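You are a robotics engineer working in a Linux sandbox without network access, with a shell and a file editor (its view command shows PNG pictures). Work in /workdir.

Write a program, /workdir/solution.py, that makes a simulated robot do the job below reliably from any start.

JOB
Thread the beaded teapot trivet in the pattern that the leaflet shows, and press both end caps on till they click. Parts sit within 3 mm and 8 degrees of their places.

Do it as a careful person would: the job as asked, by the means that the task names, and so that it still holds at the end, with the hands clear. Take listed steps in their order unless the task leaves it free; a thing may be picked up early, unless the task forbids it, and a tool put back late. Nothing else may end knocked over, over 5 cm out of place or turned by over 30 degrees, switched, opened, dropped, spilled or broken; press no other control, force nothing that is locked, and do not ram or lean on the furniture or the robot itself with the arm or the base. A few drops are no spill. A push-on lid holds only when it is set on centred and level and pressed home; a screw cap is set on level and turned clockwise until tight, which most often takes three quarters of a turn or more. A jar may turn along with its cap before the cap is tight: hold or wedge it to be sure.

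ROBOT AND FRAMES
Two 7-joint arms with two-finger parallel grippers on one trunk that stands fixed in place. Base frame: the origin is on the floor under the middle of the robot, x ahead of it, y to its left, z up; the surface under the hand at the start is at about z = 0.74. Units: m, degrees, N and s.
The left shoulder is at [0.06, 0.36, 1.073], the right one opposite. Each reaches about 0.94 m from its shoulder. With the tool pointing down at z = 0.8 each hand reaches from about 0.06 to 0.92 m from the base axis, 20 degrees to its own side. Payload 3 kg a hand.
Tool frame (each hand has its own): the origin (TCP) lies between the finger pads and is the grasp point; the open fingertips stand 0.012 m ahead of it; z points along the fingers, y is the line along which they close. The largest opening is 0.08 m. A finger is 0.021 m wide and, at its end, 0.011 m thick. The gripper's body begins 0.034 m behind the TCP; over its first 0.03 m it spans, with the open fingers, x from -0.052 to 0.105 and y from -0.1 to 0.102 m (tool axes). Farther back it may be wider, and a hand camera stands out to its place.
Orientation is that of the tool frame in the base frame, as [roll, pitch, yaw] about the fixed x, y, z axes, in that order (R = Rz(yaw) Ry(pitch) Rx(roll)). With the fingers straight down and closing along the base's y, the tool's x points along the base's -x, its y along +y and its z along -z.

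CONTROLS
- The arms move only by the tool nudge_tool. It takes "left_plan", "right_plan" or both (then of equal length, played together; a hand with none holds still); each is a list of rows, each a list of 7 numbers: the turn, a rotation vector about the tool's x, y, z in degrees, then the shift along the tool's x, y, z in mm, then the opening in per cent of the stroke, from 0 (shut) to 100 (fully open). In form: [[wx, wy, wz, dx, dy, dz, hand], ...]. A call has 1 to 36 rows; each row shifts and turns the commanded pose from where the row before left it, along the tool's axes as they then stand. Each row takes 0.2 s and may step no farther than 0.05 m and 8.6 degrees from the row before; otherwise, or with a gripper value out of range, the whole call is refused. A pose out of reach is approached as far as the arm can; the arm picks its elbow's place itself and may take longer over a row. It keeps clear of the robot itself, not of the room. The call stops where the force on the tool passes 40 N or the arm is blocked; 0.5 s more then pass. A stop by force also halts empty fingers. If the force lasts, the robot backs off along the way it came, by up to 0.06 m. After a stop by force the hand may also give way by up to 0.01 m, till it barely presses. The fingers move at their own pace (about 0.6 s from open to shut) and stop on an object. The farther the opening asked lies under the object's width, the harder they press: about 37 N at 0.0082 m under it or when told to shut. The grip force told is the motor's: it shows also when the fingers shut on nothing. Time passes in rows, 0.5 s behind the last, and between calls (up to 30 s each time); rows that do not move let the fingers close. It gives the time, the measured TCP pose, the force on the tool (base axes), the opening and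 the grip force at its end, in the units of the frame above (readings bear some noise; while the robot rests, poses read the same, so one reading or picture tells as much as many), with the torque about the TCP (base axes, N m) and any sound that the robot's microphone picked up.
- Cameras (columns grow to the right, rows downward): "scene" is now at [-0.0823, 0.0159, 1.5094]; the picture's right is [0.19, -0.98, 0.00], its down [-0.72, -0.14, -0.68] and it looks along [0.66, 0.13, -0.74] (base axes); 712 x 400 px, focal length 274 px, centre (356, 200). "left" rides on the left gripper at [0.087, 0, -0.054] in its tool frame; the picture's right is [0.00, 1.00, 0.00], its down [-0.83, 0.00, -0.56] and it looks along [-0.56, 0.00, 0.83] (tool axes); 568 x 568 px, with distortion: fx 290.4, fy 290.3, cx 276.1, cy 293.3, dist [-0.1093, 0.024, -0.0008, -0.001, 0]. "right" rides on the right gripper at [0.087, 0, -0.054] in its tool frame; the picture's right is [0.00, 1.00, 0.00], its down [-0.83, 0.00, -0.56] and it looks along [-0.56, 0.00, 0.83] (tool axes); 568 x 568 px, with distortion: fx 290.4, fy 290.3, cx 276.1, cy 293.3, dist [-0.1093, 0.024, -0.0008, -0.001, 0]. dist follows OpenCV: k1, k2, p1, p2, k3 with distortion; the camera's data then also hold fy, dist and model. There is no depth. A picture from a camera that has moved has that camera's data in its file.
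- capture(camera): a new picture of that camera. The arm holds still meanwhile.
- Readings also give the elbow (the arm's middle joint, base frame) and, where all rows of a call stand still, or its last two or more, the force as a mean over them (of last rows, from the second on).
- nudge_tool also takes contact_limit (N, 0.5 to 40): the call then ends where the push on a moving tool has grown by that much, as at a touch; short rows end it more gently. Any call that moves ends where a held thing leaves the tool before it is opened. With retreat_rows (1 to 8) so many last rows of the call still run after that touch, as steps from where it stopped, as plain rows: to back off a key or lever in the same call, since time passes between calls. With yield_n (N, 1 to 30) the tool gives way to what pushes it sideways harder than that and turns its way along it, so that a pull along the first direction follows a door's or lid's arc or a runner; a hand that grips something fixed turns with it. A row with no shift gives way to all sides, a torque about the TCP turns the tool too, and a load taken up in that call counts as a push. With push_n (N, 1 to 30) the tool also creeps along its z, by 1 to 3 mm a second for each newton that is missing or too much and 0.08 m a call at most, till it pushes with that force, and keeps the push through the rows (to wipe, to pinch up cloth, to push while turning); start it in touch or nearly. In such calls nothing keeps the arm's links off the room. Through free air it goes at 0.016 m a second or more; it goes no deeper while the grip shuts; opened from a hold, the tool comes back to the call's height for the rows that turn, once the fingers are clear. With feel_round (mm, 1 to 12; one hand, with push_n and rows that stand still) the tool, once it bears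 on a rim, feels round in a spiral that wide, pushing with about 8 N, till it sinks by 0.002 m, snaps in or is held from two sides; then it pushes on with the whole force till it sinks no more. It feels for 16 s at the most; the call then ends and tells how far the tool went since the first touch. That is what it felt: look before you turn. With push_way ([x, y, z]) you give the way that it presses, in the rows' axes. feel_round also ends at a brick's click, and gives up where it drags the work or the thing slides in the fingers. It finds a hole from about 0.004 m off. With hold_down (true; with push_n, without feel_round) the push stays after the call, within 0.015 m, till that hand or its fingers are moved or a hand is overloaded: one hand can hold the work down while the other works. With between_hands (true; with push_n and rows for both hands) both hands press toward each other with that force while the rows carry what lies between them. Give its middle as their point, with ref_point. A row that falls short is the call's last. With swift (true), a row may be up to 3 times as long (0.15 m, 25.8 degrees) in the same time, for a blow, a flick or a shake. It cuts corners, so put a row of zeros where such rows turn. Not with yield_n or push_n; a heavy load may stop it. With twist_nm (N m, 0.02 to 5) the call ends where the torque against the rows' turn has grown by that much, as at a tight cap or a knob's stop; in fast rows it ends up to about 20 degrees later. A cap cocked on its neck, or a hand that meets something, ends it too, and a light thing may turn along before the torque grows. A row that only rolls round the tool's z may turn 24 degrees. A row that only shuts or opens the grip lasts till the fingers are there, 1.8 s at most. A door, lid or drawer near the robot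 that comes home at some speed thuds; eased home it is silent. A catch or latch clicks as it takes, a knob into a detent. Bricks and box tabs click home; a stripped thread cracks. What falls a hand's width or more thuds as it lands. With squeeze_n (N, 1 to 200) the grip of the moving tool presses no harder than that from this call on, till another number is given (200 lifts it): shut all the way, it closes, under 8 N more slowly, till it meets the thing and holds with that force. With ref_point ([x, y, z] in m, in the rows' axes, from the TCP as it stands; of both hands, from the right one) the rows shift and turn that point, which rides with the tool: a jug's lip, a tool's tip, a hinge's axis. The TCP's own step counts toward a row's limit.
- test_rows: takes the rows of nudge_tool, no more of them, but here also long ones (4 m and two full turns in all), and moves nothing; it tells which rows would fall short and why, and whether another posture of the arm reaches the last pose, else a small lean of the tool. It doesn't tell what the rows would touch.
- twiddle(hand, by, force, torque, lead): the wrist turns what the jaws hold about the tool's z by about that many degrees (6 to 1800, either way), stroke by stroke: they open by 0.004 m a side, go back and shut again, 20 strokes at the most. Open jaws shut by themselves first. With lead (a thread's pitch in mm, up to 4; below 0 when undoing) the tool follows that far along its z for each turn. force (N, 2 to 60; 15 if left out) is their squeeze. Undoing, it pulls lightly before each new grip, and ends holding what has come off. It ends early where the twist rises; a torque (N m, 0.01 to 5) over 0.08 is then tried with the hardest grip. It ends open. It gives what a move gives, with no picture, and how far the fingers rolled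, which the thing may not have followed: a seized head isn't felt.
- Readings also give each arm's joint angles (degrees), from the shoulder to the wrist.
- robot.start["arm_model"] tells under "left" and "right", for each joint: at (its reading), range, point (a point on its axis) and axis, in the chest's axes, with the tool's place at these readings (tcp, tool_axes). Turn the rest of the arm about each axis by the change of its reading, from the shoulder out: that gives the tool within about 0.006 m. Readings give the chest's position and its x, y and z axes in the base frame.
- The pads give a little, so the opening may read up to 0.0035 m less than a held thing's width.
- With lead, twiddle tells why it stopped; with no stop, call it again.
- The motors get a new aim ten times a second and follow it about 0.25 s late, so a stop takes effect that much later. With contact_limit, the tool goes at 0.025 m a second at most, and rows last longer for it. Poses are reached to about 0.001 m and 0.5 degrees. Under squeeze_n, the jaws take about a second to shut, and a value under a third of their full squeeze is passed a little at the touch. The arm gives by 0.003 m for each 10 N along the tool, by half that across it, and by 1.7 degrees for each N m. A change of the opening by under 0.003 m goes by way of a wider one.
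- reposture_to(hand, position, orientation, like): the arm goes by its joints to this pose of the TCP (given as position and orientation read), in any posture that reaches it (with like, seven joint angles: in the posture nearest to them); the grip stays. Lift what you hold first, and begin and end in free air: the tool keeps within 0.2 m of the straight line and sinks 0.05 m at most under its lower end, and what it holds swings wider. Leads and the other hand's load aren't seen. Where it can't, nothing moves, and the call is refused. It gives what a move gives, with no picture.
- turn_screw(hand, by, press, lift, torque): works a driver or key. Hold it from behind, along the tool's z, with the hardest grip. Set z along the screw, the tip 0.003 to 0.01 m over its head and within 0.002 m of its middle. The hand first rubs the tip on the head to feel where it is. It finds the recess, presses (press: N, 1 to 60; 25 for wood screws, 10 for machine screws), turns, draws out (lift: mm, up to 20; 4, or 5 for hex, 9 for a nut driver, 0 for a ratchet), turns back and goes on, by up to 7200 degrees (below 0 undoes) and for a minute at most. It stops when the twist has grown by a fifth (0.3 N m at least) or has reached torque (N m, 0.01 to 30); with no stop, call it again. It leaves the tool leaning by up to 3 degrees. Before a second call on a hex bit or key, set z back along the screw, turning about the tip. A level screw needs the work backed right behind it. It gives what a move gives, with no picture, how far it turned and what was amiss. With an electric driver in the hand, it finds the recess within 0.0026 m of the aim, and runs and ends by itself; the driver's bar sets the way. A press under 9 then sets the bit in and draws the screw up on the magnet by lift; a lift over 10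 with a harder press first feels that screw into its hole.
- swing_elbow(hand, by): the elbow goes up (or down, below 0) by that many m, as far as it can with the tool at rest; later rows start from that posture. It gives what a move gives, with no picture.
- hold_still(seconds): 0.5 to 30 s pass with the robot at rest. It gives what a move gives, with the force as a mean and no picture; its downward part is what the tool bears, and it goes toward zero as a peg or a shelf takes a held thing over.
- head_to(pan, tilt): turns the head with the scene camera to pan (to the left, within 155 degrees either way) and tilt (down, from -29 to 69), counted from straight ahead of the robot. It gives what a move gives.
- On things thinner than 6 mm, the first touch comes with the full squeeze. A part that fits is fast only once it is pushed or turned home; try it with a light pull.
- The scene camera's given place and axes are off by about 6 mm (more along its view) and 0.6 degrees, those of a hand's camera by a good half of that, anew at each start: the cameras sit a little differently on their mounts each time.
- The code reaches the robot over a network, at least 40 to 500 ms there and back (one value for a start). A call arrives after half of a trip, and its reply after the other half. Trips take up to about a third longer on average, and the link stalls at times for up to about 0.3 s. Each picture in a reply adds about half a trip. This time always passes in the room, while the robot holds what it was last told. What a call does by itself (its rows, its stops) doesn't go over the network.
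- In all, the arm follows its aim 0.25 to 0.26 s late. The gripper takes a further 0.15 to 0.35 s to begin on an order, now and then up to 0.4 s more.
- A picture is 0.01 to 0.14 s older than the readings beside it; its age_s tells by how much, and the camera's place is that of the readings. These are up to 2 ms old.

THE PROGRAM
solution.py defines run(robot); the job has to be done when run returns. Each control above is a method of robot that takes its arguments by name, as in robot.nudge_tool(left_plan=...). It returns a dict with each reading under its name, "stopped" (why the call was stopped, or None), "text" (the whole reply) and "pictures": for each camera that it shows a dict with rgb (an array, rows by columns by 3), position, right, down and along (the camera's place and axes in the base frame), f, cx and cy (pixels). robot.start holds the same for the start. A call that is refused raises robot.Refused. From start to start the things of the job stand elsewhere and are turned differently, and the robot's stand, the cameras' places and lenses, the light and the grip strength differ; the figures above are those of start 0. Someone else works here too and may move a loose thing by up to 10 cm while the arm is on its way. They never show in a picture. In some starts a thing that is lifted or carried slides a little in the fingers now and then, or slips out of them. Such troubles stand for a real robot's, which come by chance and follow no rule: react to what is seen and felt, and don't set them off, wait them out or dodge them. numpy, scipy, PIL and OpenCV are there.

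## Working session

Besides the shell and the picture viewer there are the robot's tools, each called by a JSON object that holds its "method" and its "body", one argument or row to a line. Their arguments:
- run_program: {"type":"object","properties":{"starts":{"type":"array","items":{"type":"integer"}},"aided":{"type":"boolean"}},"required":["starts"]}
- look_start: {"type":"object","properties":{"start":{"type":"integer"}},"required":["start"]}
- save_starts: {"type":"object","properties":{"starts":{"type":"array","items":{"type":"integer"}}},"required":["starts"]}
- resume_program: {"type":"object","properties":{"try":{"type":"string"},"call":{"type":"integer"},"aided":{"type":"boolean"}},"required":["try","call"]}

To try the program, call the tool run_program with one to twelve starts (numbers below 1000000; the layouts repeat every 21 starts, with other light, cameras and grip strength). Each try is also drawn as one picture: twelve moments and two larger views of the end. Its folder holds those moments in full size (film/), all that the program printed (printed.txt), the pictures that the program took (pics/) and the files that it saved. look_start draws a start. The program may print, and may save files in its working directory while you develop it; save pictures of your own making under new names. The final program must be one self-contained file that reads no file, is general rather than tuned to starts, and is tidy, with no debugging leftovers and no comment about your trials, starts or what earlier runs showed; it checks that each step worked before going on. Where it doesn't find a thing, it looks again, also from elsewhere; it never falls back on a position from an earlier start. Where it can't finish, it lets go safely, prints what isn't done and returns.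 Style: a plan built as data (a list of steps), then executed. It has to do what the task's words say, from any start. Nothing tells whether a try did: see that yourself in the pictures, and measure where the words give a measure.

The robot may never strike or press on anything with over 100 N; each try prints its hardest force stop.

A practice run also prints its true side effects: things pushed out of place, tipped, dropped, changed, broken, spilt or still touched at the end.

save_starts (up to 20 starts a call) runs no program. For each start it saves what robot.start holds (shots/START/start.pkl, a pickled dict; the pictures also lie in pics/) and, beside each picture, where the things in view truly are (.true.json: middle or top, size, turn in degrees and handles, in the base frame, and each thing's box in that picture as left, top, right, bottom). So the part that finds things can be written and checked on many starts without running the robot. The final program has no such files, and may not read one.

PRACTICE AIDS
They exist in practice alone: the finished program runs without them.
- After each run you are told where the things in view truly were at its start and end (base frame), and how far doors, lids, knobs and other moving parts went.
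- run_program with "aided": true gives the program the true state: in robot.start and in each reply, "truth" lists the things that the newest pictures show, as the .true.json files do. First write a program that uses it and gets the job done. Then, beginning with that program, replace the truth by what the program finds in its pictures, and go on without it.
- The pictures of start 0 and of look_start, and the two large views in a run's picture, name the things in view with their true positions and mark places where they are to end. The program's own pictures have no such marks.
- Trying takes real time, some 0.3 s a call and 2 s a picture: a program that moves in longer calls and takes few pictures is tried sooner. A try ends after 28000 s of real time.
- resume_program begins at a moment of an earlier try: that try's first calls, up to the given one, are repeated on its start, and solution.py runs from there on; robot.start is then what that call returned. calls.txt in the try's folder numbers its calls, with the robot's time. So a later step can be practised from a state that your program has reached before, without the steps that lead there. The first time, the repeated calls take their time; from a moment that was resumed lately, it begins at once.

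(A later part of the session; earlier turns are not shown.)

```bash
cd /workdir; ls; wc -l src/*; cat dev/build.sh; cat src/a_head.py src/b_view.py
```

```text
__pycache__
dev
pics
runs
shots
solution.py
src
start0
  166 src/a_head.py
  103 src/b_view.py
  215 src/c_round.py
  143 src/d_frame.py
  175 src/e_arm.py
  261 src/f_world.py
  232 src/g_grip.py
  473 src/h_job.py
 1768 total
#!/bin/bash
# dev build: all pieces + logger (+ optional extra files)
cd /workdir
python3 - "$@" <<'PY'
import glob,sys
parts=[open(f).read().strip('\n') for f in sorted(glob.glob('src/*.py'))+sys.argv[1:]+['dev/logger.py']]
open('solution.py','w').write('\n\n\n'.join(parts)+'\n')
PY
python3 -m py_compile solution.py && wc -l solution.py
"""Threads the beaded teapot trivet as its leaflet shows and presses both end caps on.

Lengths are in m, angles in degrees, positions in the base frame.  A hand's pose is
[x, y, z, yaw, pitch, roll], with all angles zero for fingers that point straight down.
"""
from contextlib import suppress
from dataclasses import dataclass, field
from itertools import combinations, islice, product

import cv2
import numpy as np
from scipy.optimize import least_squares
from scipy.spatial import KDTree
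from scipy.spatial.transform import Rotation

# ---------------------------------------------------------------- the kit


@dataclass(frozen=True)
class Kind:
    """A sort of part.  `tint` is its colour against the board's: log red/green, blue/green and green."""
    name: str
    shape: str
    width: float
    height: float
    tint: tuple


RED = Kind("red bead", "bead", 0.0244, 0.022, (1.30, -0.17, -1.05))
CREAM = Kind("cream bead", "bead", 0.0244, 0.022, (0.38, -0.17, 0.15))
BLACK = Kind("black bead", "bead", 0.0244, 0.022, (0.31, 0.06, -1.20))
GREEN = Kind("green bead", "bead", 0.0244, 0.022, (-0.40, -0.33, -0.30))
CAP = Kind("end cap", "cap", 0.0197, 0.018, (0.68, -0.37, -0.80))
PALE_BAR = Kind("thin pale bar", "bar", 0.020, 0.010, (0.55, -0.57, 0.00))
DARK_BAR = Kind("thick dark bar", "bar", 0.020, 0.016, (0.72, -0.41, -0.70))
ROD = Kind("rod", "rod", 0.006, 0.0, (0.57, -0.57, -0.25))
BEAD_KINDS = (RED, CREAM, BLACK, GREEN)
ROUND_KINDS = (*BEAD_KINDS, CAP)
BAR_KINDS = (PALE_BAR, DARK_BAR)

TABLE_Z = 0.740
BOARD_Z = 0.752
BOARD_HALF = np.array([0.180, 0.410])
JIG_HALF = np.array([0.030, 0.091])
JIG_Z = 0.765
BASE_Z = 0.768
BAR_LENGTH = 0.150
CAP_PROFILE = np.array([(7.8, -7.6), (9.0, -5.4), (9.8, -2.2), (10.0, 0.0), (9.7, 2.5), (8.9, 4.8), (7.6, 6.7),
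                        (5.8, 8.2), (3.7, 9.3), (1.3, 9.8)]) / 1000  # radius and height
HOLE_RADIUS = 0.0038
ROD_RADIUS = 0.003
ROD_OFFSETS = np.array([0.054, 0.018, -0.018, -0.054])
ROD_TIPS = np.array([0.8945, 0.880, 0.880, 0.8945])

# What stands on and behind the board, measured from the board's middle.
JIG_PLACE = np.array([-0.030, 0.0])
PEGS = [(x, side * y) for x in (0.0, -0.060, -0.120) for y in (0.165, 0.223, 0.281) for side in (-1, 1)
        if (x, y) != (0.0, 0.281)]
ROPES = [(0.213, 0.057, 0.281, 0.0078), (0.213, 0.041, 0.299, 0.0032), (0.213, -0.327, -0.014, 0.0078),
         (0.213, -0.346, 0.004, 0.0032), (0.243, -0.203, 0.203, 0.0078)]  # x, from y, to y, radius
LEAFLET_X = 0.300

# The leaflet, from the bottom up: a part and its rod, counted from the left; a bar goes on all four.
PATTERN = [(RED, 0), (CREAM, 1), (CREAM, 2), (RED, 3),
           (BLACK, 0), (GREEN, 1), (GREEN, 2), (BLACK, 3),
           (PALE_BAR, None),
           (BLACK, 0), (GREEN, 1), (GREEN, 2), (BLACK, 3),
           (RED, 0), (CREAM, 1), (CREAM, 2), (RED, 3),
           (DARK_BAR, None),
           (CAP, 0), (CAP, 3)]

# ---------------------------------------------------------------- geometry

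UP = np.array([0.0, 0.0, 1.0])
DOWN = np.diag([-1.0, 1.0, -1.0])


def unit(v):
    v = np.asarray(v, float)
    return v / np.maximum(np.linalg.norm(v, axis=-1, keepdims=True), 1e-12)


def dot(a, b):
    return np.sum(a * b, axis=-1)


def wrap(angle):
    return (angle + 180.0) % 360.0 - 180.0


def angle_between(a, b):
    return np.degrees(np.arccos(np.clip(dot(a, b), -1, 1)))


def across(direction):
    """Two unit vectors square to a direction and to each other."""
    first = unit(np.cross(direction, [0.36, 0.93, 0.07]))
    return first, np.cross(direction, first)


def circle(direction, count):
    """Unit vectors evenly round a direction."""
    first, second = across(direction)
    angle = np.arange(count)[:, None] * 2 * np.pi / count
    return first[..., None, :] * np.cos(angle) + second[..., None, :] * np.sin(angle)


def all_ways(count):
    """Unit vectors spread evenly over all directions."""
    height, angle = 1 - (2 * np.arange(count) + 1) / count, np.arange(count) * np.pi * (3 - np.sqrt(5))
    return np.column_stack([np.sqrt(1 - height ** 2) * np.cos(angle), np.sqrt(1 - height ** 2) * np.sin(angle), height])


WAYS = all_ways(3000)


def nearest_rotation(matrix):
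    u, _, vt = np.linalg.svd(matrix)
    return u @ vt


def plane_grid(low, high, z, step):
    x, y = np.meshgrid(np.arange(low[0], high[0], step), np.arange(low[1], high[1], step), indexing="ij")
    return np.stack([x, y, np.full_like(x, z)], -1)


def tool_axes(pose):
    return Rotation.from_euler("ZYX", np.asarray(pose)[..., 3:], degrees=True).as_matrix() @ DOWN


def pose_from(position, axes, yaw_near):
    yaw, pitch, roll = Rotation.from_matrix(axes @ DOWN).as_euler("ZYX", degrees=True)
    return np.array([*position, yaw_near + wrap(yaw - yaw_near), pitch, roll])


def shifted(pose, shift):
    return np.concatenate([pose[..., :3] + shift, pose[..., 3:]], axis=-1)


def at_height(pose, z):
    return shifted(pose, UP * (z - pose[..., 2:3]))


def hand_boxes(gap, closed_gap=None):
    """The hand as boxes in its tool frame, [low corner, high corner].  The fingers sweep to `closed_gap`."""
    inner, face = (gap if closed_gap is None else closed_gap) / 2, gap / 2
    finger = np.array([[[-0.0095, inner, -0.008], [0.0095, face + 0.0150, 0.0115]],
                       [[-0.0105, inner, -0.016], [0.0105, face + 0.0210, -0.008]],
                       [[-0.0105, inner + 0.004, -0.036], [0.0105, face + 0.0265, -0.016]]])
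    other = finger * [1, -1, 1]
    body = np.array([[[-0.032, -0.102, -0.050], [0.032, 0.102, -0.034]],
                     [[-0.040, -0.103, -0.110], [0.040, 0.103, -0.042]],
                     [[-0.051, -0.072, -0.110], [0.051, 0.072, -0.050]],
                     [[0.078, -0.016, -0.081], [0.111, 0.016, -0.046]],
                     [[0.020, -0.012, -0.105], [0.100, 0.012, -0.066]],
                     [[-0.035, -0.100, -0.155], [0.035, 0.100, -0.110]]])
    return np.concatenate([finger, np.stack([other.min(1), other.max(1)], 1), body])


def crosses_box(start, ends, box):
    """Whether the lines from a point to other points pass through a box."""
    span = ends - start
    span = np.where(np.abs(span) < 1e-9, 1e-9, span)
    first, second = (box[0] - start) / span, (box[1] - start) / span
    enter, leave = np.minimum(first, second).max(-1), np.maximum(first, second).min(-1)
    return (enter < leave) & (enter < 1) & (leave > 0)
# ---------------------------------------------------------------- cameras

CAMERA_PLACE = np.array([0.087, 0.0, -0.054])
CAMERA_AXES = nearest_rotation(np.column_stack([[0, 1, 0], [-0.8271, 0, -0.5621], [-0.5621, 0, 0.8271]]))
TINT_SPREAD = np.array([0.17, 0.11, 0.45])


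class View:
    """One picture with its camera.  `mount` corrects how a hand's camera really sits."""

    def __init__(self, picture, mount=None, gap=0.08):
        self.rgb = picture["rgb"].astype(np.float32)
        self.focal = np.array([picture["f"], picture.get("fy", picture["f"])])
        self.centre = np.array([picture["cx"], picture["cy"]])
        self.dist = np.array(picture.get("dist", np.zeros(5)), float)
        self.given_axes = nearest_rotation(np.column_stack([picture[k] for k in ("right", "down", "along")]))
        self.given_place = np.array(picture["position"], float)
        self.tool_axes = self.given_axes @ CAMERA_AXES.T
        self.tool_place = self.given_place - self.tool_axes @ CAMERA_PLACE
        self.gap = gap
        self.blockers = []
        self.tints = None
        self.set_mount(np.zeros(6) if mount is None else mount)

    def set_mount(self, mount):
        self.axes = self.given_axes @ Rotation.from_rotvec(mount[:3]).as_matrix()
        self.place = self.given_place + self.given_axes @ mount[3:]

    def pixels(self, points):
        """Pixels of points, and whether each lies in the picture."""
        local = (points - self.place) @ self.axes
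        depth = np.maximum(local[..., 2], 1e-4)
        x, y = local[..., 0] / depth, local[..., 1] / depth
        r2 = np.minimum(x * x + y * y, 9.0)
        k1, k2, p1, p2, k3 = self.dist
        scale = 1 + r2 * (k1 + r2 * (k2 + r2 * k3))
        u = self.focal[0] * (x * scale + 2 * p1 * x * y + p2 * (r2 + 2 * x * x)) + self.centre[0]
        v = self.focal[1] * (y * scale + p1 * (r2 + 2 * y * y) + 2 * p2 * x * y) + self.centre[1]
        rows, columns = self.rgb.shape[:2]
        inside = (u > 1) & (u < columns - 2) & (v > 1) & (v < rows - 2)
        return np.stack([u, v], -1), inside

    def sample(self, image, points):
        """The image's values where the points appear."""
        uv, _ = self.pixels(points)
        flat = np.clip(uv, -9, 9999).reshape(-1, 2).astype(np.float32)
        count = len(flat)
        flat = np.pad(flat, ((0, 512 - count % 512), (0, 0))).reshape(-1, 512, 2)
        values = cv2.remap(image, flat, None, cv2.INTER_LINEAR, borderMode=cv2.BORDER_REPLICATE)
        return values.reshape(-1, *image.shape[2:])[:count].reshape(uv.shape[:-1] + image.shape[2:])

    def to_tool(self, points):
        return (points - self.tool_place) @ self.tool_axes

    def from_tool(self, points):
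        return points @ self.tool_axes.T + self.tool_place

    def sees(self, points):
        """Whether points lie in the picture, with neither the hand nor the trivet in front of them."""
        clear = self.pixels(points)[1]
        for box in hand_boxes(self.gap)[:7]:
            clear = clear & ~crosses_box(self.to_tool(self.place), self.to_tool(points), box)
        for box in self.blockers:
            clear = clear & ~crosses_box(self.place, points, box)
        return clear

    def on_plane(self, ray, z):
        return self.place + ray * (z - self.place[2]) / min(ray[2], -1e-3)

    def teal(self):
        hsv = cv2.cvtColor(cv2.GaussianBlur(self.rgb, (0, 0), 1.0) / 255, cv2.COLOR_RGB2HSV)
        hue, saturation, value = np.moveaxis(hsv, -1, 0)
        return ((hue > 140) & (hue < 215) & (saturation > 0.14) & (value > 0.14)).astype(np.float32)

    def balance(self, board, reference=None):
        """Turns the colours into tints against the board's colour, which it returns."""
        grid = plane_grid(board - BOARD_HALF, board + BOARD_HALF, BOARD_Z, 0.006)
        grid = grid[self.pixels(grid)[1] & (self.sample(self.teal(), grid) > 0.9)]
        if len(grid) > 30 or reference is None:
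            reference = np.median(self.sample(self.rgb, grid), axis=0) if len(grid) else self.rgb.mean((0, 1))
        red, green, blue = np.moveaxis(np.log((cv2.GaussianBlur(self.rgb, (0, 0), 0.7) + 4) / (reference + 4)), -1, 0)
        self.tints = np.dstack([red - green, blue - green, green]).astype(np.float32)
        return reference


def likeness(tints, kind):
    """How much tints look like a kind of part, from 0 to 1."""
    return np.exp(-0.5 * np.sum(((tints - kind.tint) / TINT_SPREAD) ** 2, axis=-1)).astype(np.float32)


def find_board(views, step):
    """The middle of the teal work board, or None."""
    grid = plane_grid((0.2, -0.8), (1.2, 0.9), BOARD_Z, step)
    teal, seen = np.zeros(grid.shape[:2]), np.zeros(grid.shape[:2])
    for view in views:
        inside = view.pixels(grid)[1]
        teal += inside * view.sample(view.teal(), grid)
        seen += inside
    share = np.minimum(2.5 * teal / np.maximum(seen, 1), 1)
    size = np.round(2 * BOARD_HALF / step).astype(int)
    cover = cv2.blur(np.where(seen > 0, share, 0.5), (size[1], size[0]), borderType=cv2.BORDER_CONSTANT)
    best = np.unravel_index(cover.argmax(), cover.shape)
    return grid[best][:2] - (1 - size % 2) * step / 2 if cover[best] > 0.6 else None
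```

```bash
cd /workdir; cat src/h_job.py | head -330
```

```text
# ---------------------------------------------------------------- doing the job

# Views of one half of the board: x and y from its middle, yaw, pitch and distance (for the left hand).
SURVEY = [(0.02, 0.24, 0, 12, 0.30), (0.0, 0.22, -85, 0, 0.29), (0.0, 0.24, -165, 0, 0.27), (0.0, 0.22, 60, 5, 0.27),
          (0.15, 0.10, -10, -10, 0.24), (-0.08, 0.06, -30, 15, 0.27)]
SEARCH = [(0.20, 0.28, -20, 15, 0.22), (0.20, 0.05, -60, 10, 0.22), (0.05, 0.04, -100, 0, 0.24),
          (-0.10, 0.10, -120, 0, 0.24), (-0.10, 0.34, -60, 0, 0.24), (0.08, 0.42, 20, 0, 0.26)]
ROD_VIEWS = (-50, 45, -130)
ATTEMPTS = 8


class Job:
    """The robot's skills for this job; each raises Trouble where it did not work."""

    def __init__(self, robot):
        self.robot = robot
        self.arms = [Arm(robot, "left"), Arm(robot, "right")]
        self.world = None
        self.held = None  # the part in the hand, in the tool frame
        self.board_colour = {}
        self.not_found = set()

    # ------------------------------------------------------------ looking

    def use(self, arm):
        for other in self.arms:
            if other is not arm:
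                self.arm = other
                other.park()
        self.arm = arm
        return arm

    def look(self):
        view = self.arm.look()
        self.board_colour[self.arm] = view.balance(self.world.board, self.board_colour.get(self.arm))
        view.blockers = [self.world.trivet_box()]
        return view

    def look_from(self, pose):
        self.arm.opening = STROKE
        self.arm.travel(pose)
        return self.look()

    def sweep(self, arm, stations):
        self.use(arm)
        poses = [arm.viewpoint(np.array([*(self.world.board + (x, arm.side * y)), BOARD_Z]), arm.side * yaw, pitch, distance, 0.95)
                 for x, y, yaw, pitch, distance in stations]
        return [self.look_from(pose) for pose in poses if pose is not None]

    def find_board(self):
        views = [View(picture) for picture in self.robot.start["pictures"].values()]
        for pan in (0, 25, -25, None):
            board = find_board(views, 0.004)
            if board is not None:
                self.world = World(board)
                return
            if pan is not None:
                self.robot.head_to(pan=pan, tilt=45)
                views.append(View(self.robot.capture(camera="scene")["pictures"]["scene"]))
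        raise Trouble("the work board is not in sight")

    def survey(self):
        """Looks the board over with each hand, finds how the cameras sit, and then where everything is."""
        world, views = self.world, []
        for arm in reversed(self.arms):
            own, sightings = [], []
            for stations in (SURVEY, SEARCH):
                new = self.sweep(arm, stations)
                own += new
                sightings += [s for view in new for s in find_round_parts(view, world.board, world.in_jig, BEAD_KINDS)]
                if (mount := calibrate(sightings, world.board)) is not None:
                    break
            else:
                raise Trouble(f"the {arm.name} camera sees too few beads")
            arm.mount = mount
            note('mount', arm.name, mount * 1000, len(sightings))
            for view in own:
                view.set_mount(mount)
            views += own
        board = find_board(views, 0.002)
        if board is None:
            raise Trouble("the work board is not in sight")
        self.world = World(board)
        self.find_rods(0.008)
        for view in views:
            view.blockers = [self.world.trivet_box()]
        self.world.notice(views)
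        note_world(self.world)

    def rod_view(self, yaw, height, slant=22):
        """A picture of the rods, or of what is on them at this height."""
        arm = self.arm
        pose = arm.viewpoint(np.array([*self.world.frame[:2], height]), arm.side * yaw, 0, 0.19, slant=slant)
        if pose is None:
            raise Trouble("the rods are out of reach")
        view = self.look_from(pose)
        view.blockers = []
        return view

    def find_rods(self, search):
        world = self.world
        if self.arm not in threading_arms(world, self.arms):
            self.use(threading_arms(world, self.arms)[0])
        frame = fit_frame([self.rod_view(yaw, 0.84) for yaw in ROD_VIEWS], world.frame, world.covered(), search)
        if frame is None:
            raise Trouble("the rods are not where the jig should hold them")
        world.frame = frame

    def close_views(self, point, count):
        """Up to so many poses from which a camera sees a place from near by, each from another side."""
        world = self.world
        obstacles = world.obstacles(None)
        for arm in sorted(self.arms, key=lambda arm: np.linalg.norm(arm.shoulder - point)):
            choices = np.array(list(product(arm.side * YAWS[::2], (0, -15, 15, -30, 30), (0.15, 0.19, 0.24), (0.4, 0.6))))
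            poses = np.column_stack([np.zeros((len(choices), 3)), choices[:, :2], np.zeros(len(choices))])
            axes = tool_axes(poses)
            sights = np.column_stack([-choices[:, 3], 0 * choices[:, 3], np.sqrt(1 - choices[:, 3] ** 2)])
            rays = np.einsum("nij,nj->ni", axes, sights)
            poses[:, :3] = point - rays * choices[:, 2:3] - axes @ CAMERA_PLACE
            usable = (arm.reaches(poses, 0.005) & arm.reaches(at_height(poses, TRAVEL_Z), 0.005) & (poses[:, 2] > 0.80)
                      & (rays[:, 2] < -0.55) & ~crosses_box(point, point - rays * 0.25, world.trivet_box() + [[-0.01], [0.01]]))
            poses, rays, costs = poses[usable], rays[usable], 8 * choices[usable, 2] - rays[usable, 2]
            chosen = []
            while len(chosen) < count and len(poses) and costs.min() < 5:
                best = costs.argmin()
                if room_for_arm(arm, poses[best][None], hand_boxes(STROKE), obstacles)[0] > 0.012:
                    chosen.append(poses[best])
                    costs = costs + 3 * np.maximum(1 - angle_between(rays, rays[best]) / 70, 0)
                costs[best] = np.inf
            if chosen:
                return arm, sorted(chosen, key=lambda pose: pose[3])
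        raise Trouble("a part lies where no camera gets near it")

    def look_round(self, point):
        arm, poses = self.close_views(point, 3)
        self.use(arm)
        views = [self.look_from(pose) for pose in poses]
        self.world.notice(views)
        return views

    def inspect(self, part):
        """Looks at a part from several sides, to be sure of its place and of how it lies."""
        part.inspected = True
        views = self.look_round(part.centre)
        part.inspected = True
        if part in self.world.parts and part.kind.shape != "bar":
            part.judge_axis(views)
            note('inspected', part.kind.name, part.centre, part.axes[:, 2], part.tilt, part.trust)

    def search(self, kind):
        """Looks for missing parts of a kind: where one was last known, at doubtful ones, then all over the board."""
        world = self.world
        note('search', kind.name)
        if kind in world.last_place:
            with suppress(Trouble):
                self.look_round(world.last_place.pop(kind))
        arms = sorted(self.arms, key=lambda arm: arm.parked)
        for sweep in [None, *product((SEARCH, SURVEY), arms)]:
            if sweep is not None:
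                world.notice(self.sweep(sweep[1], sweep[0]))
            for part in sorted(world.parts, key=lambda p: -p.trust):
                if part.kind is kind and part.trust <= 0.9 and not part.inspected and kind in world.missing():
                    self.inspect(part)
            if kind not in world.missing():
                self.not_found.discard(kind)
                return
        self.not_found.add(kind)

    def take_stock(self, needed=None):
        """Searches for whatever is missing; again for a kind that was not found before, once it is needed."""
        for kind in self.world.missing():
            if kind not in self.not_found or kind is needed and not self.world.loose(kind):
                self.search(kind)
        if needed is not None and not self.world.loose(needed):
            raise Trouble(f"no {needed.name} is to be found")

    def look_at_held(self):
        """Measures how the part sits in the fingers, and objects if it has moved too far to be threaded."""
        held = self.held
        view = self.look()
        view.blockers = []
        centre, axes = view.from_tool(held.centre), view.tool_axes @ held.axes
        if held.kind.shape == "bar":
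            holes = sight_holes(view, held.kind, centre, axes, 0.003)
            if holes:
                centre, axes, holes = fit_bar(held.kind, centre, axes, holes, np.array([0.002, 0.0005, 0.001, 2.0, 1.0]))
            steady = len(holes) >= 2 and angle_between(axes[:, 2], UP) < 2.5
            note('held bar', held.centre * 1000, (view.to_tool(centre) - held.centre) * 1000, len(holes), angle_between(axes[:, 2], UP), axes[:, 0])
        else:
            sighting = fit_outline(view, held.kind, centre)
            distance = (centre - view.place) @ sighting.ray
            if held.kind is CAP:
                axis, score = cap_axis(centre, [view])
                level = score < 12
            else:
                axis, score = bead_axis(held.kind, view.place + sighting.ray * distance, [view])
                level = score < 0.25 or angle_between(axis, UP) < 20
            steady = (level and sighting.support > 0.6 and sighting.miss(centre) < 0.002
                      and abs(sighting.distance / distance - 0.96) < 0.08 and blob_score(view, held.kind, sighting.point) > 0.1)
            note('held', held.kind.name, held.centre * 1000, 'miss', round(sighting.miss(centre) * 1000, 2), np.array([sighting.distance / distance, sighting.support, blob_score(view, held.kind, sighting.point), angle_between(axis, UP), score]))
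            centre = view.place + sighting.ray * distance
        if not steady:
            raise Trouble(f"the {held.kind.name} has moved in the fingers")
        held.centre = view.to_tool(centre)

    def is_seated(self, step, view):
        """Whether a picture shows the part of this step in its place."""
        part = self.world.seated(step)
        if part.kind.shape == "bar":
            heights = bar_end_heights(view, part.kind, self.world.frame, part.centre[2])
            note('bar ends', heights)
            return all(height is not None and abs(height) < 0.004 for height in heights)
        sighting = fit_outline(view, part.kind, part.centre)
        note('seat', step, (sighting.point - part.centre) * 1000, round(sighting.miss(part.centre) * 1000, 2), sighting.support, blob_score(view, part.kind, part.centre))
        return sighting.miss(part.centre) < 0.003 and blob_score(view, part.kind, sighting.point) > 0.2

    def confirm_seated(self, step):
        for yaw in (-35, 10, -60):
            view = self.rod_view(yaw, seat_of(step), 35)
            note('refit', fit_frame([view], self.world.frame, self.world.covered(), 0.002))
            if self.is_seated(step, view):
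                return True
        return False

    # ------------------------------------------------------------ handling loose parts

    def grip_for(self, part, direct, like=None):
        arms = self.arms if like is None else [like.arm]
        return choose_grip(self.world, arms, part, direct, self.world.obstacles(part), like)

    def pick(self, part, grip, direct):
        """Takes a part after a look from close above it; false if that look calls for another plan."""
        world, arm = self.world, self.use(grip.arm)
        for _ in range(3):
            arm.opening = grip.opening
            arm.travel(grip.above)
            view = self.look()
            world.notice([view])
            if part not in world.parts:
                return False
            if part.kind.shape != "bar" and not part.inspected:
                part.judge_axis([view])
                if part.kind is CAP or not part.is_upright or part.last_view is not view:
                    self.inspect(part)
                    return False
            grip = self.grip_for(part, direct, grip)
            if grip is None:
                return False
            if np.all(np.abs(arm.pose - at_height(grip.pose, arm.pose[2])) < (0.012, 0.012, 1, 9, 1, 1)):
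                break
        else:
            raise Trouble(f"the {part.kind.name} keeps moving")
        note('pick', part.kind.name, part.centre, arm.name, grip.pose, grip.opening, round(grip.cost, 2), grip.hover, 'err', arm.error * 1000)
        world.failed.append(grip)
        arm.opening = grip.opening
        goal = arm.aim(grip.pose)
        arm.go(at_height(goal, arm.pose[2]), 0.008)
        if not arm.move(goal, 0.005, contact_limit=4) and arm.true_place()[2] > grip.pose[2] + 0.002:
            raise Trouble(f"the fingers met something on the way to the {part.kind.name}")
        arm.set_opening(0, FIRM if part.kind.shape == "bar" else GENTLE)
        note('gap', arm.gap)
        if not -0.004 < arm.gap - part.grip_width < 0.002:
            arm.set_opening(grip.opening)
            raise Trouble(f"the fingers did not close on the {part.kind.name}")
        axes = tool_axes(arm.pose)
        self.held = Part(part.kind, (part.centre - arm.true_place()) @ axes, axes.T @ part.axes)
        self.held.square_in_hand()
        world.failed.remove(grip)
        world.parts.remove(part)
        return True

    def carry(self, goal):
        arm = self.arm
        for _ in range(3):
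            arrived = arm.follow(low_path(self.world, arm, self.held, goal))
            if not self.holds():
                raise Trouble(f"the {self.held.kind.name} slipped out")
            if arrived:
                return
            if arm.reply["stopped"]:
                break
            arm.raise_elbow()
        raise Trouble(f"the {self.held.kind.name} could not be carried there")

    def release(self, opening):
        self.arm.set_opening(opening)
        self.held = None

    def holds(self):
        return self.held is not None and self.arm.gap > 0.008

    def set_down(self):
        """Sets the held part down on a free spot, as upright as the hand can lean, and looks at it there."""
        world, arm, held = self.world, self.arm, self.held
        taken = []
        for last in (False, False, True):
            spot = choose_spot(world, self.arms, arm, held, taken)
            if spot is None:
                raise Trouble(f"there is no room for the {held.kind.name}")
            note('spot', spot.pose, round(spot.cost, 2))
            self.carry(shifted(spot.pose, UP * 0.02))
            goal = arm.aim(spot.pose)
            if arm.move(shifted(goal, UP * 0.009), 0.005, contact_limit=6 if held.kind.shape == "bar" else 3) or last:
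                break
            if not self.holds():
                raise Trouble(f"the {held.kind.name} slipped out")
            taken.append(spot.pose[:3])
        if not arm.reply["stopped"]:
            arm.move(shifted(goal, -UP * 0.006), 0.0015, contact_limit=5 if held.kind.shape == "bar" else 2.5)
        note('down', (arm.true_place() - spot.pose[:3]) * 1000, arm.reply['stopped'], arm.reading('contact_force'))
        self.release(spot.opening)
        part = carried(held, shifted(spot.pose, -UP * 0.003))
        part.settle()
        world.parts.append(part)
        arm.go(spot.above, 0.012)
        world.notice([self.look()])

    def relocate(self, part, depth=0):
        """Moves a part to where it is easy to take; first a neighbour, if that is in the fingers' way."""
        world = self.world
        grip = self.grip_for(part, False)
        if grip is not None:
            if self.pick(part, grip, False):
                self.set_down()
            return
        grip = choose_grip(world, self.arms, part, False, world.obstacles(None, loose=False))
        if grip is None or depth == 2:
            raise Trouble(f"no hand gets at the {part.kind.name}")
        boxes = hand_boxes(grip.opening, part.grip_width)
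```

```bash
cd /workdir; cat src/h_job.py | tail -n +331
```

```text
        others = [other for other in world.parts if other is not part]
        self.relocate(min(others, key=lambda other: room_for_boxes(grip.pose[None], boxes, other.spheres(0))[0]), depth + 1)

    def make_room(self):
        """Moves away what lies so near the rods that the growing trivet would be in the fingers' way."""
        world = self.world
        for _ in range(16):
            self.take_stock()
            cramped = [part for part in world.all_loose() if world.distance_to_rods(part) < 0.085
                       and choose_grip(world, self.arms, part, True, world.obstacles(part, finished=True)) is None]
            if not cramped:
                return
            self.relocate(cramped[0])

    def fetch(self, kind):
        """Ends with an upright part of this kind in a hand that reaches the rods."""
        world = self.world
        for _ in range(12):
            self.take_stock(kind)
            parts = world.loose(kind)
            grips = [(grip, part) for part in parts if (grip := self.grip_for(part, True))]
            if grips:
                grip, part = min(grips, key=lambda pair: pair[0].cost + 3 * world.distance_to_rods(pair[1]))
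                if self.pick(part, grip, True):
                    return
                continue
            part = min(parts, key=lambda part: getattr(self.grip_for(part, False), "cost", np.inf))
            if part.inspected or on_board(world.board, part.centre) and part.is_upright:
                self.relocate(part)
            else:
                self.inspect(part)
        raise Trouble(f"no {kind.name} would stand upright within reach")

    # ------------------------------------------------------------ building the trivet

    def bring_over_rods(self, step):
        """Fetches the part of a step, looks at it beside the rods, and holds it just above their tips."""
        kind, rod = PATTERN[step]
        self.fetch(kind)
        world, arm, held = self.world, self.arm, self.held
        height = (ROD_TIPS.max() if rod is None else ROD_TIPS[rod]) + 0.008 + kind.height / 2 + held.centre[2]
        aside = np.array([-0.054 if arm.pose[0] < world.frame[0] - 0.03 else 0.054, 0.0, 0.0])
        self.carry(shifted(thread_pose(world, arm, step, held.centre, height + 0.002), aside))
        for _ in range(2 if kind.shape == "bar" else 1):
            self.look_at_held()
            arm.go(arm.aim(thread_pose(world, arm, step, held.centre, height)), 0.012)

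    def let_go_on_rods(self):
        self.release(self.held.kind.width + 0.010)
        self.arm.rise(0.015)

    def thread(self, step):
        """Lowers a bead or bar on to the rods and lets it slide home."""
        kind, rod = PATTERN[step]
        self.bring_over_rods(step)
        arm, held = self.arm, self.held
        tip = ROD_TIPS.min() if rod is None else ROD_TIPS[rod]
        height = max(0.874 if tip > 0.89 else 0.868, seat_of(step) + held.centre[2] + 0.0015)
        arm.move(arm.aim(thread_pose(self.world, arm, step, held.centre, height)), 0.003, contact_limit=6 if rod is None else 4)
        entered = (ROD_TIPS.max() if rod is None else tip) - (arm.true_place()[2] - held.centre[2] - kind.height / 2)
        note('thread', step, round(entered * 1000, 1), arm.reply['stopped'], arm.reading('contact_force'))
        if entered < 0.006 and self.holds():
            raise Trouble(f"the {kind.name} did not go on")
        self.let_go_on_rods()

    def press_cap(self, step):
        """Sets a cap on its rod and presses it till it clicks."""
        self.bring_over_rods(step)
        arm, held = self.arm, self.held
        home = arm.aim(thread_pose(self.world, arm, step, held.centre, seat_of(step) - 0.001 + held.centre[2]))
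        if not arm.move(shifted(home, UP * 0.004), 0.003, contact_limit=4):
            raise Trouble("the end cap did not go on")
        arm.set_opening(0, FIRM)
        for depth in (0.008, 0.013, 0.018):
            arm.move(shifted(home, -UP * depth), 0.0012, contact_limit=22)
            note('cap', step, (arm.true_place() - home[:3] - arm.error) * 1000, arm.reply['stopped'], arm.reading('contact_force'), arm.reply['text'][-20:])
            if (clicked := "snap" in arm.reply["text"] or "click" in arm.reply["text"]) or arm.reading("contact_force")[2] > 26:
                break
        arm.go(home, 0.004)
        self.let_go_on_rods()
        if not clicked:
            raise Trouble("the end cap did not click")

    def fit(self, step):
        """One step of the leaflet, with a look to see that the part is in its place."""
        (self.press_cap if PATTERN[step][0] is CAP else self.thread)(step)
        if not self.confirm_seated(step):
            raise Trouble(f"the {PATTERN[step][0].name} is not in its place")
        self.world.done = step + 1

    def recover(self):
        """Frees the hand after trouble: a part that it still holds is set down on the board."""
        arm = self.arm
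        if self.held is not None and not self.holds():
            self.world.last_place[self.held.kind] = np.array([*arm.pose[:2], BOARD_Z + 0.01])
            self.held = None
        if self.held is not None:
            self.set_down()
        arm.rise(0.012)

    def retire(self):
        for arm in sorted(self.arms, key=lambda arm: arm is not self.arm):
            arm.park()


def make_plan(job):
    """The job as a list of steps: what each achieves, and the skill and arguments that do it."""
    plan = [("find the work board", job.find_board, ()),
            ("find the rods and the parts", job.survey, ()),
            ("make room round the rods", job.make_room, ())]
    for step, (kind, rod) in enumerate(PATTERN):
        where = "all rods" if rod is None else f"rod {rod + 1}"
        plan.append((f"put the {kind.name} on {where} (part {step + 1} of {len(PATTERN)})", job.fit, (step,)))
    return plan


def carry_out(job, skill, arguments):
    """Tries a step till it works; returns the last trouble if it never does."""
    trouble = None
    for _ in range(ATTEMPTS):
        try:
            if trouble is not None:
                job.recover()
            skill(*arguments)
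            return None
        except (Trouble, job.robot.Refused) as problem:
            trouble = problem
            note('TROUBLE', problem, job.arm.pose); print('T', job.world.done, str(problem)[:70])
            if 'to be found' in str(problem): break
    return trouble


def run(robot):
    job = Job(robot)
    for name, skill, arguments in make_plan(job):
        trouble = carry_out(job, skill, arguments)
        if trouble is not None:
            print(f"Not done: could not {name}, nor any later step: {trouble}.")
            carry_out(job, job.recover, ())
            break
    else:
        print("The trivet is threaded and both end caps are on.")
    carry_out(job, job.retire, ())
```

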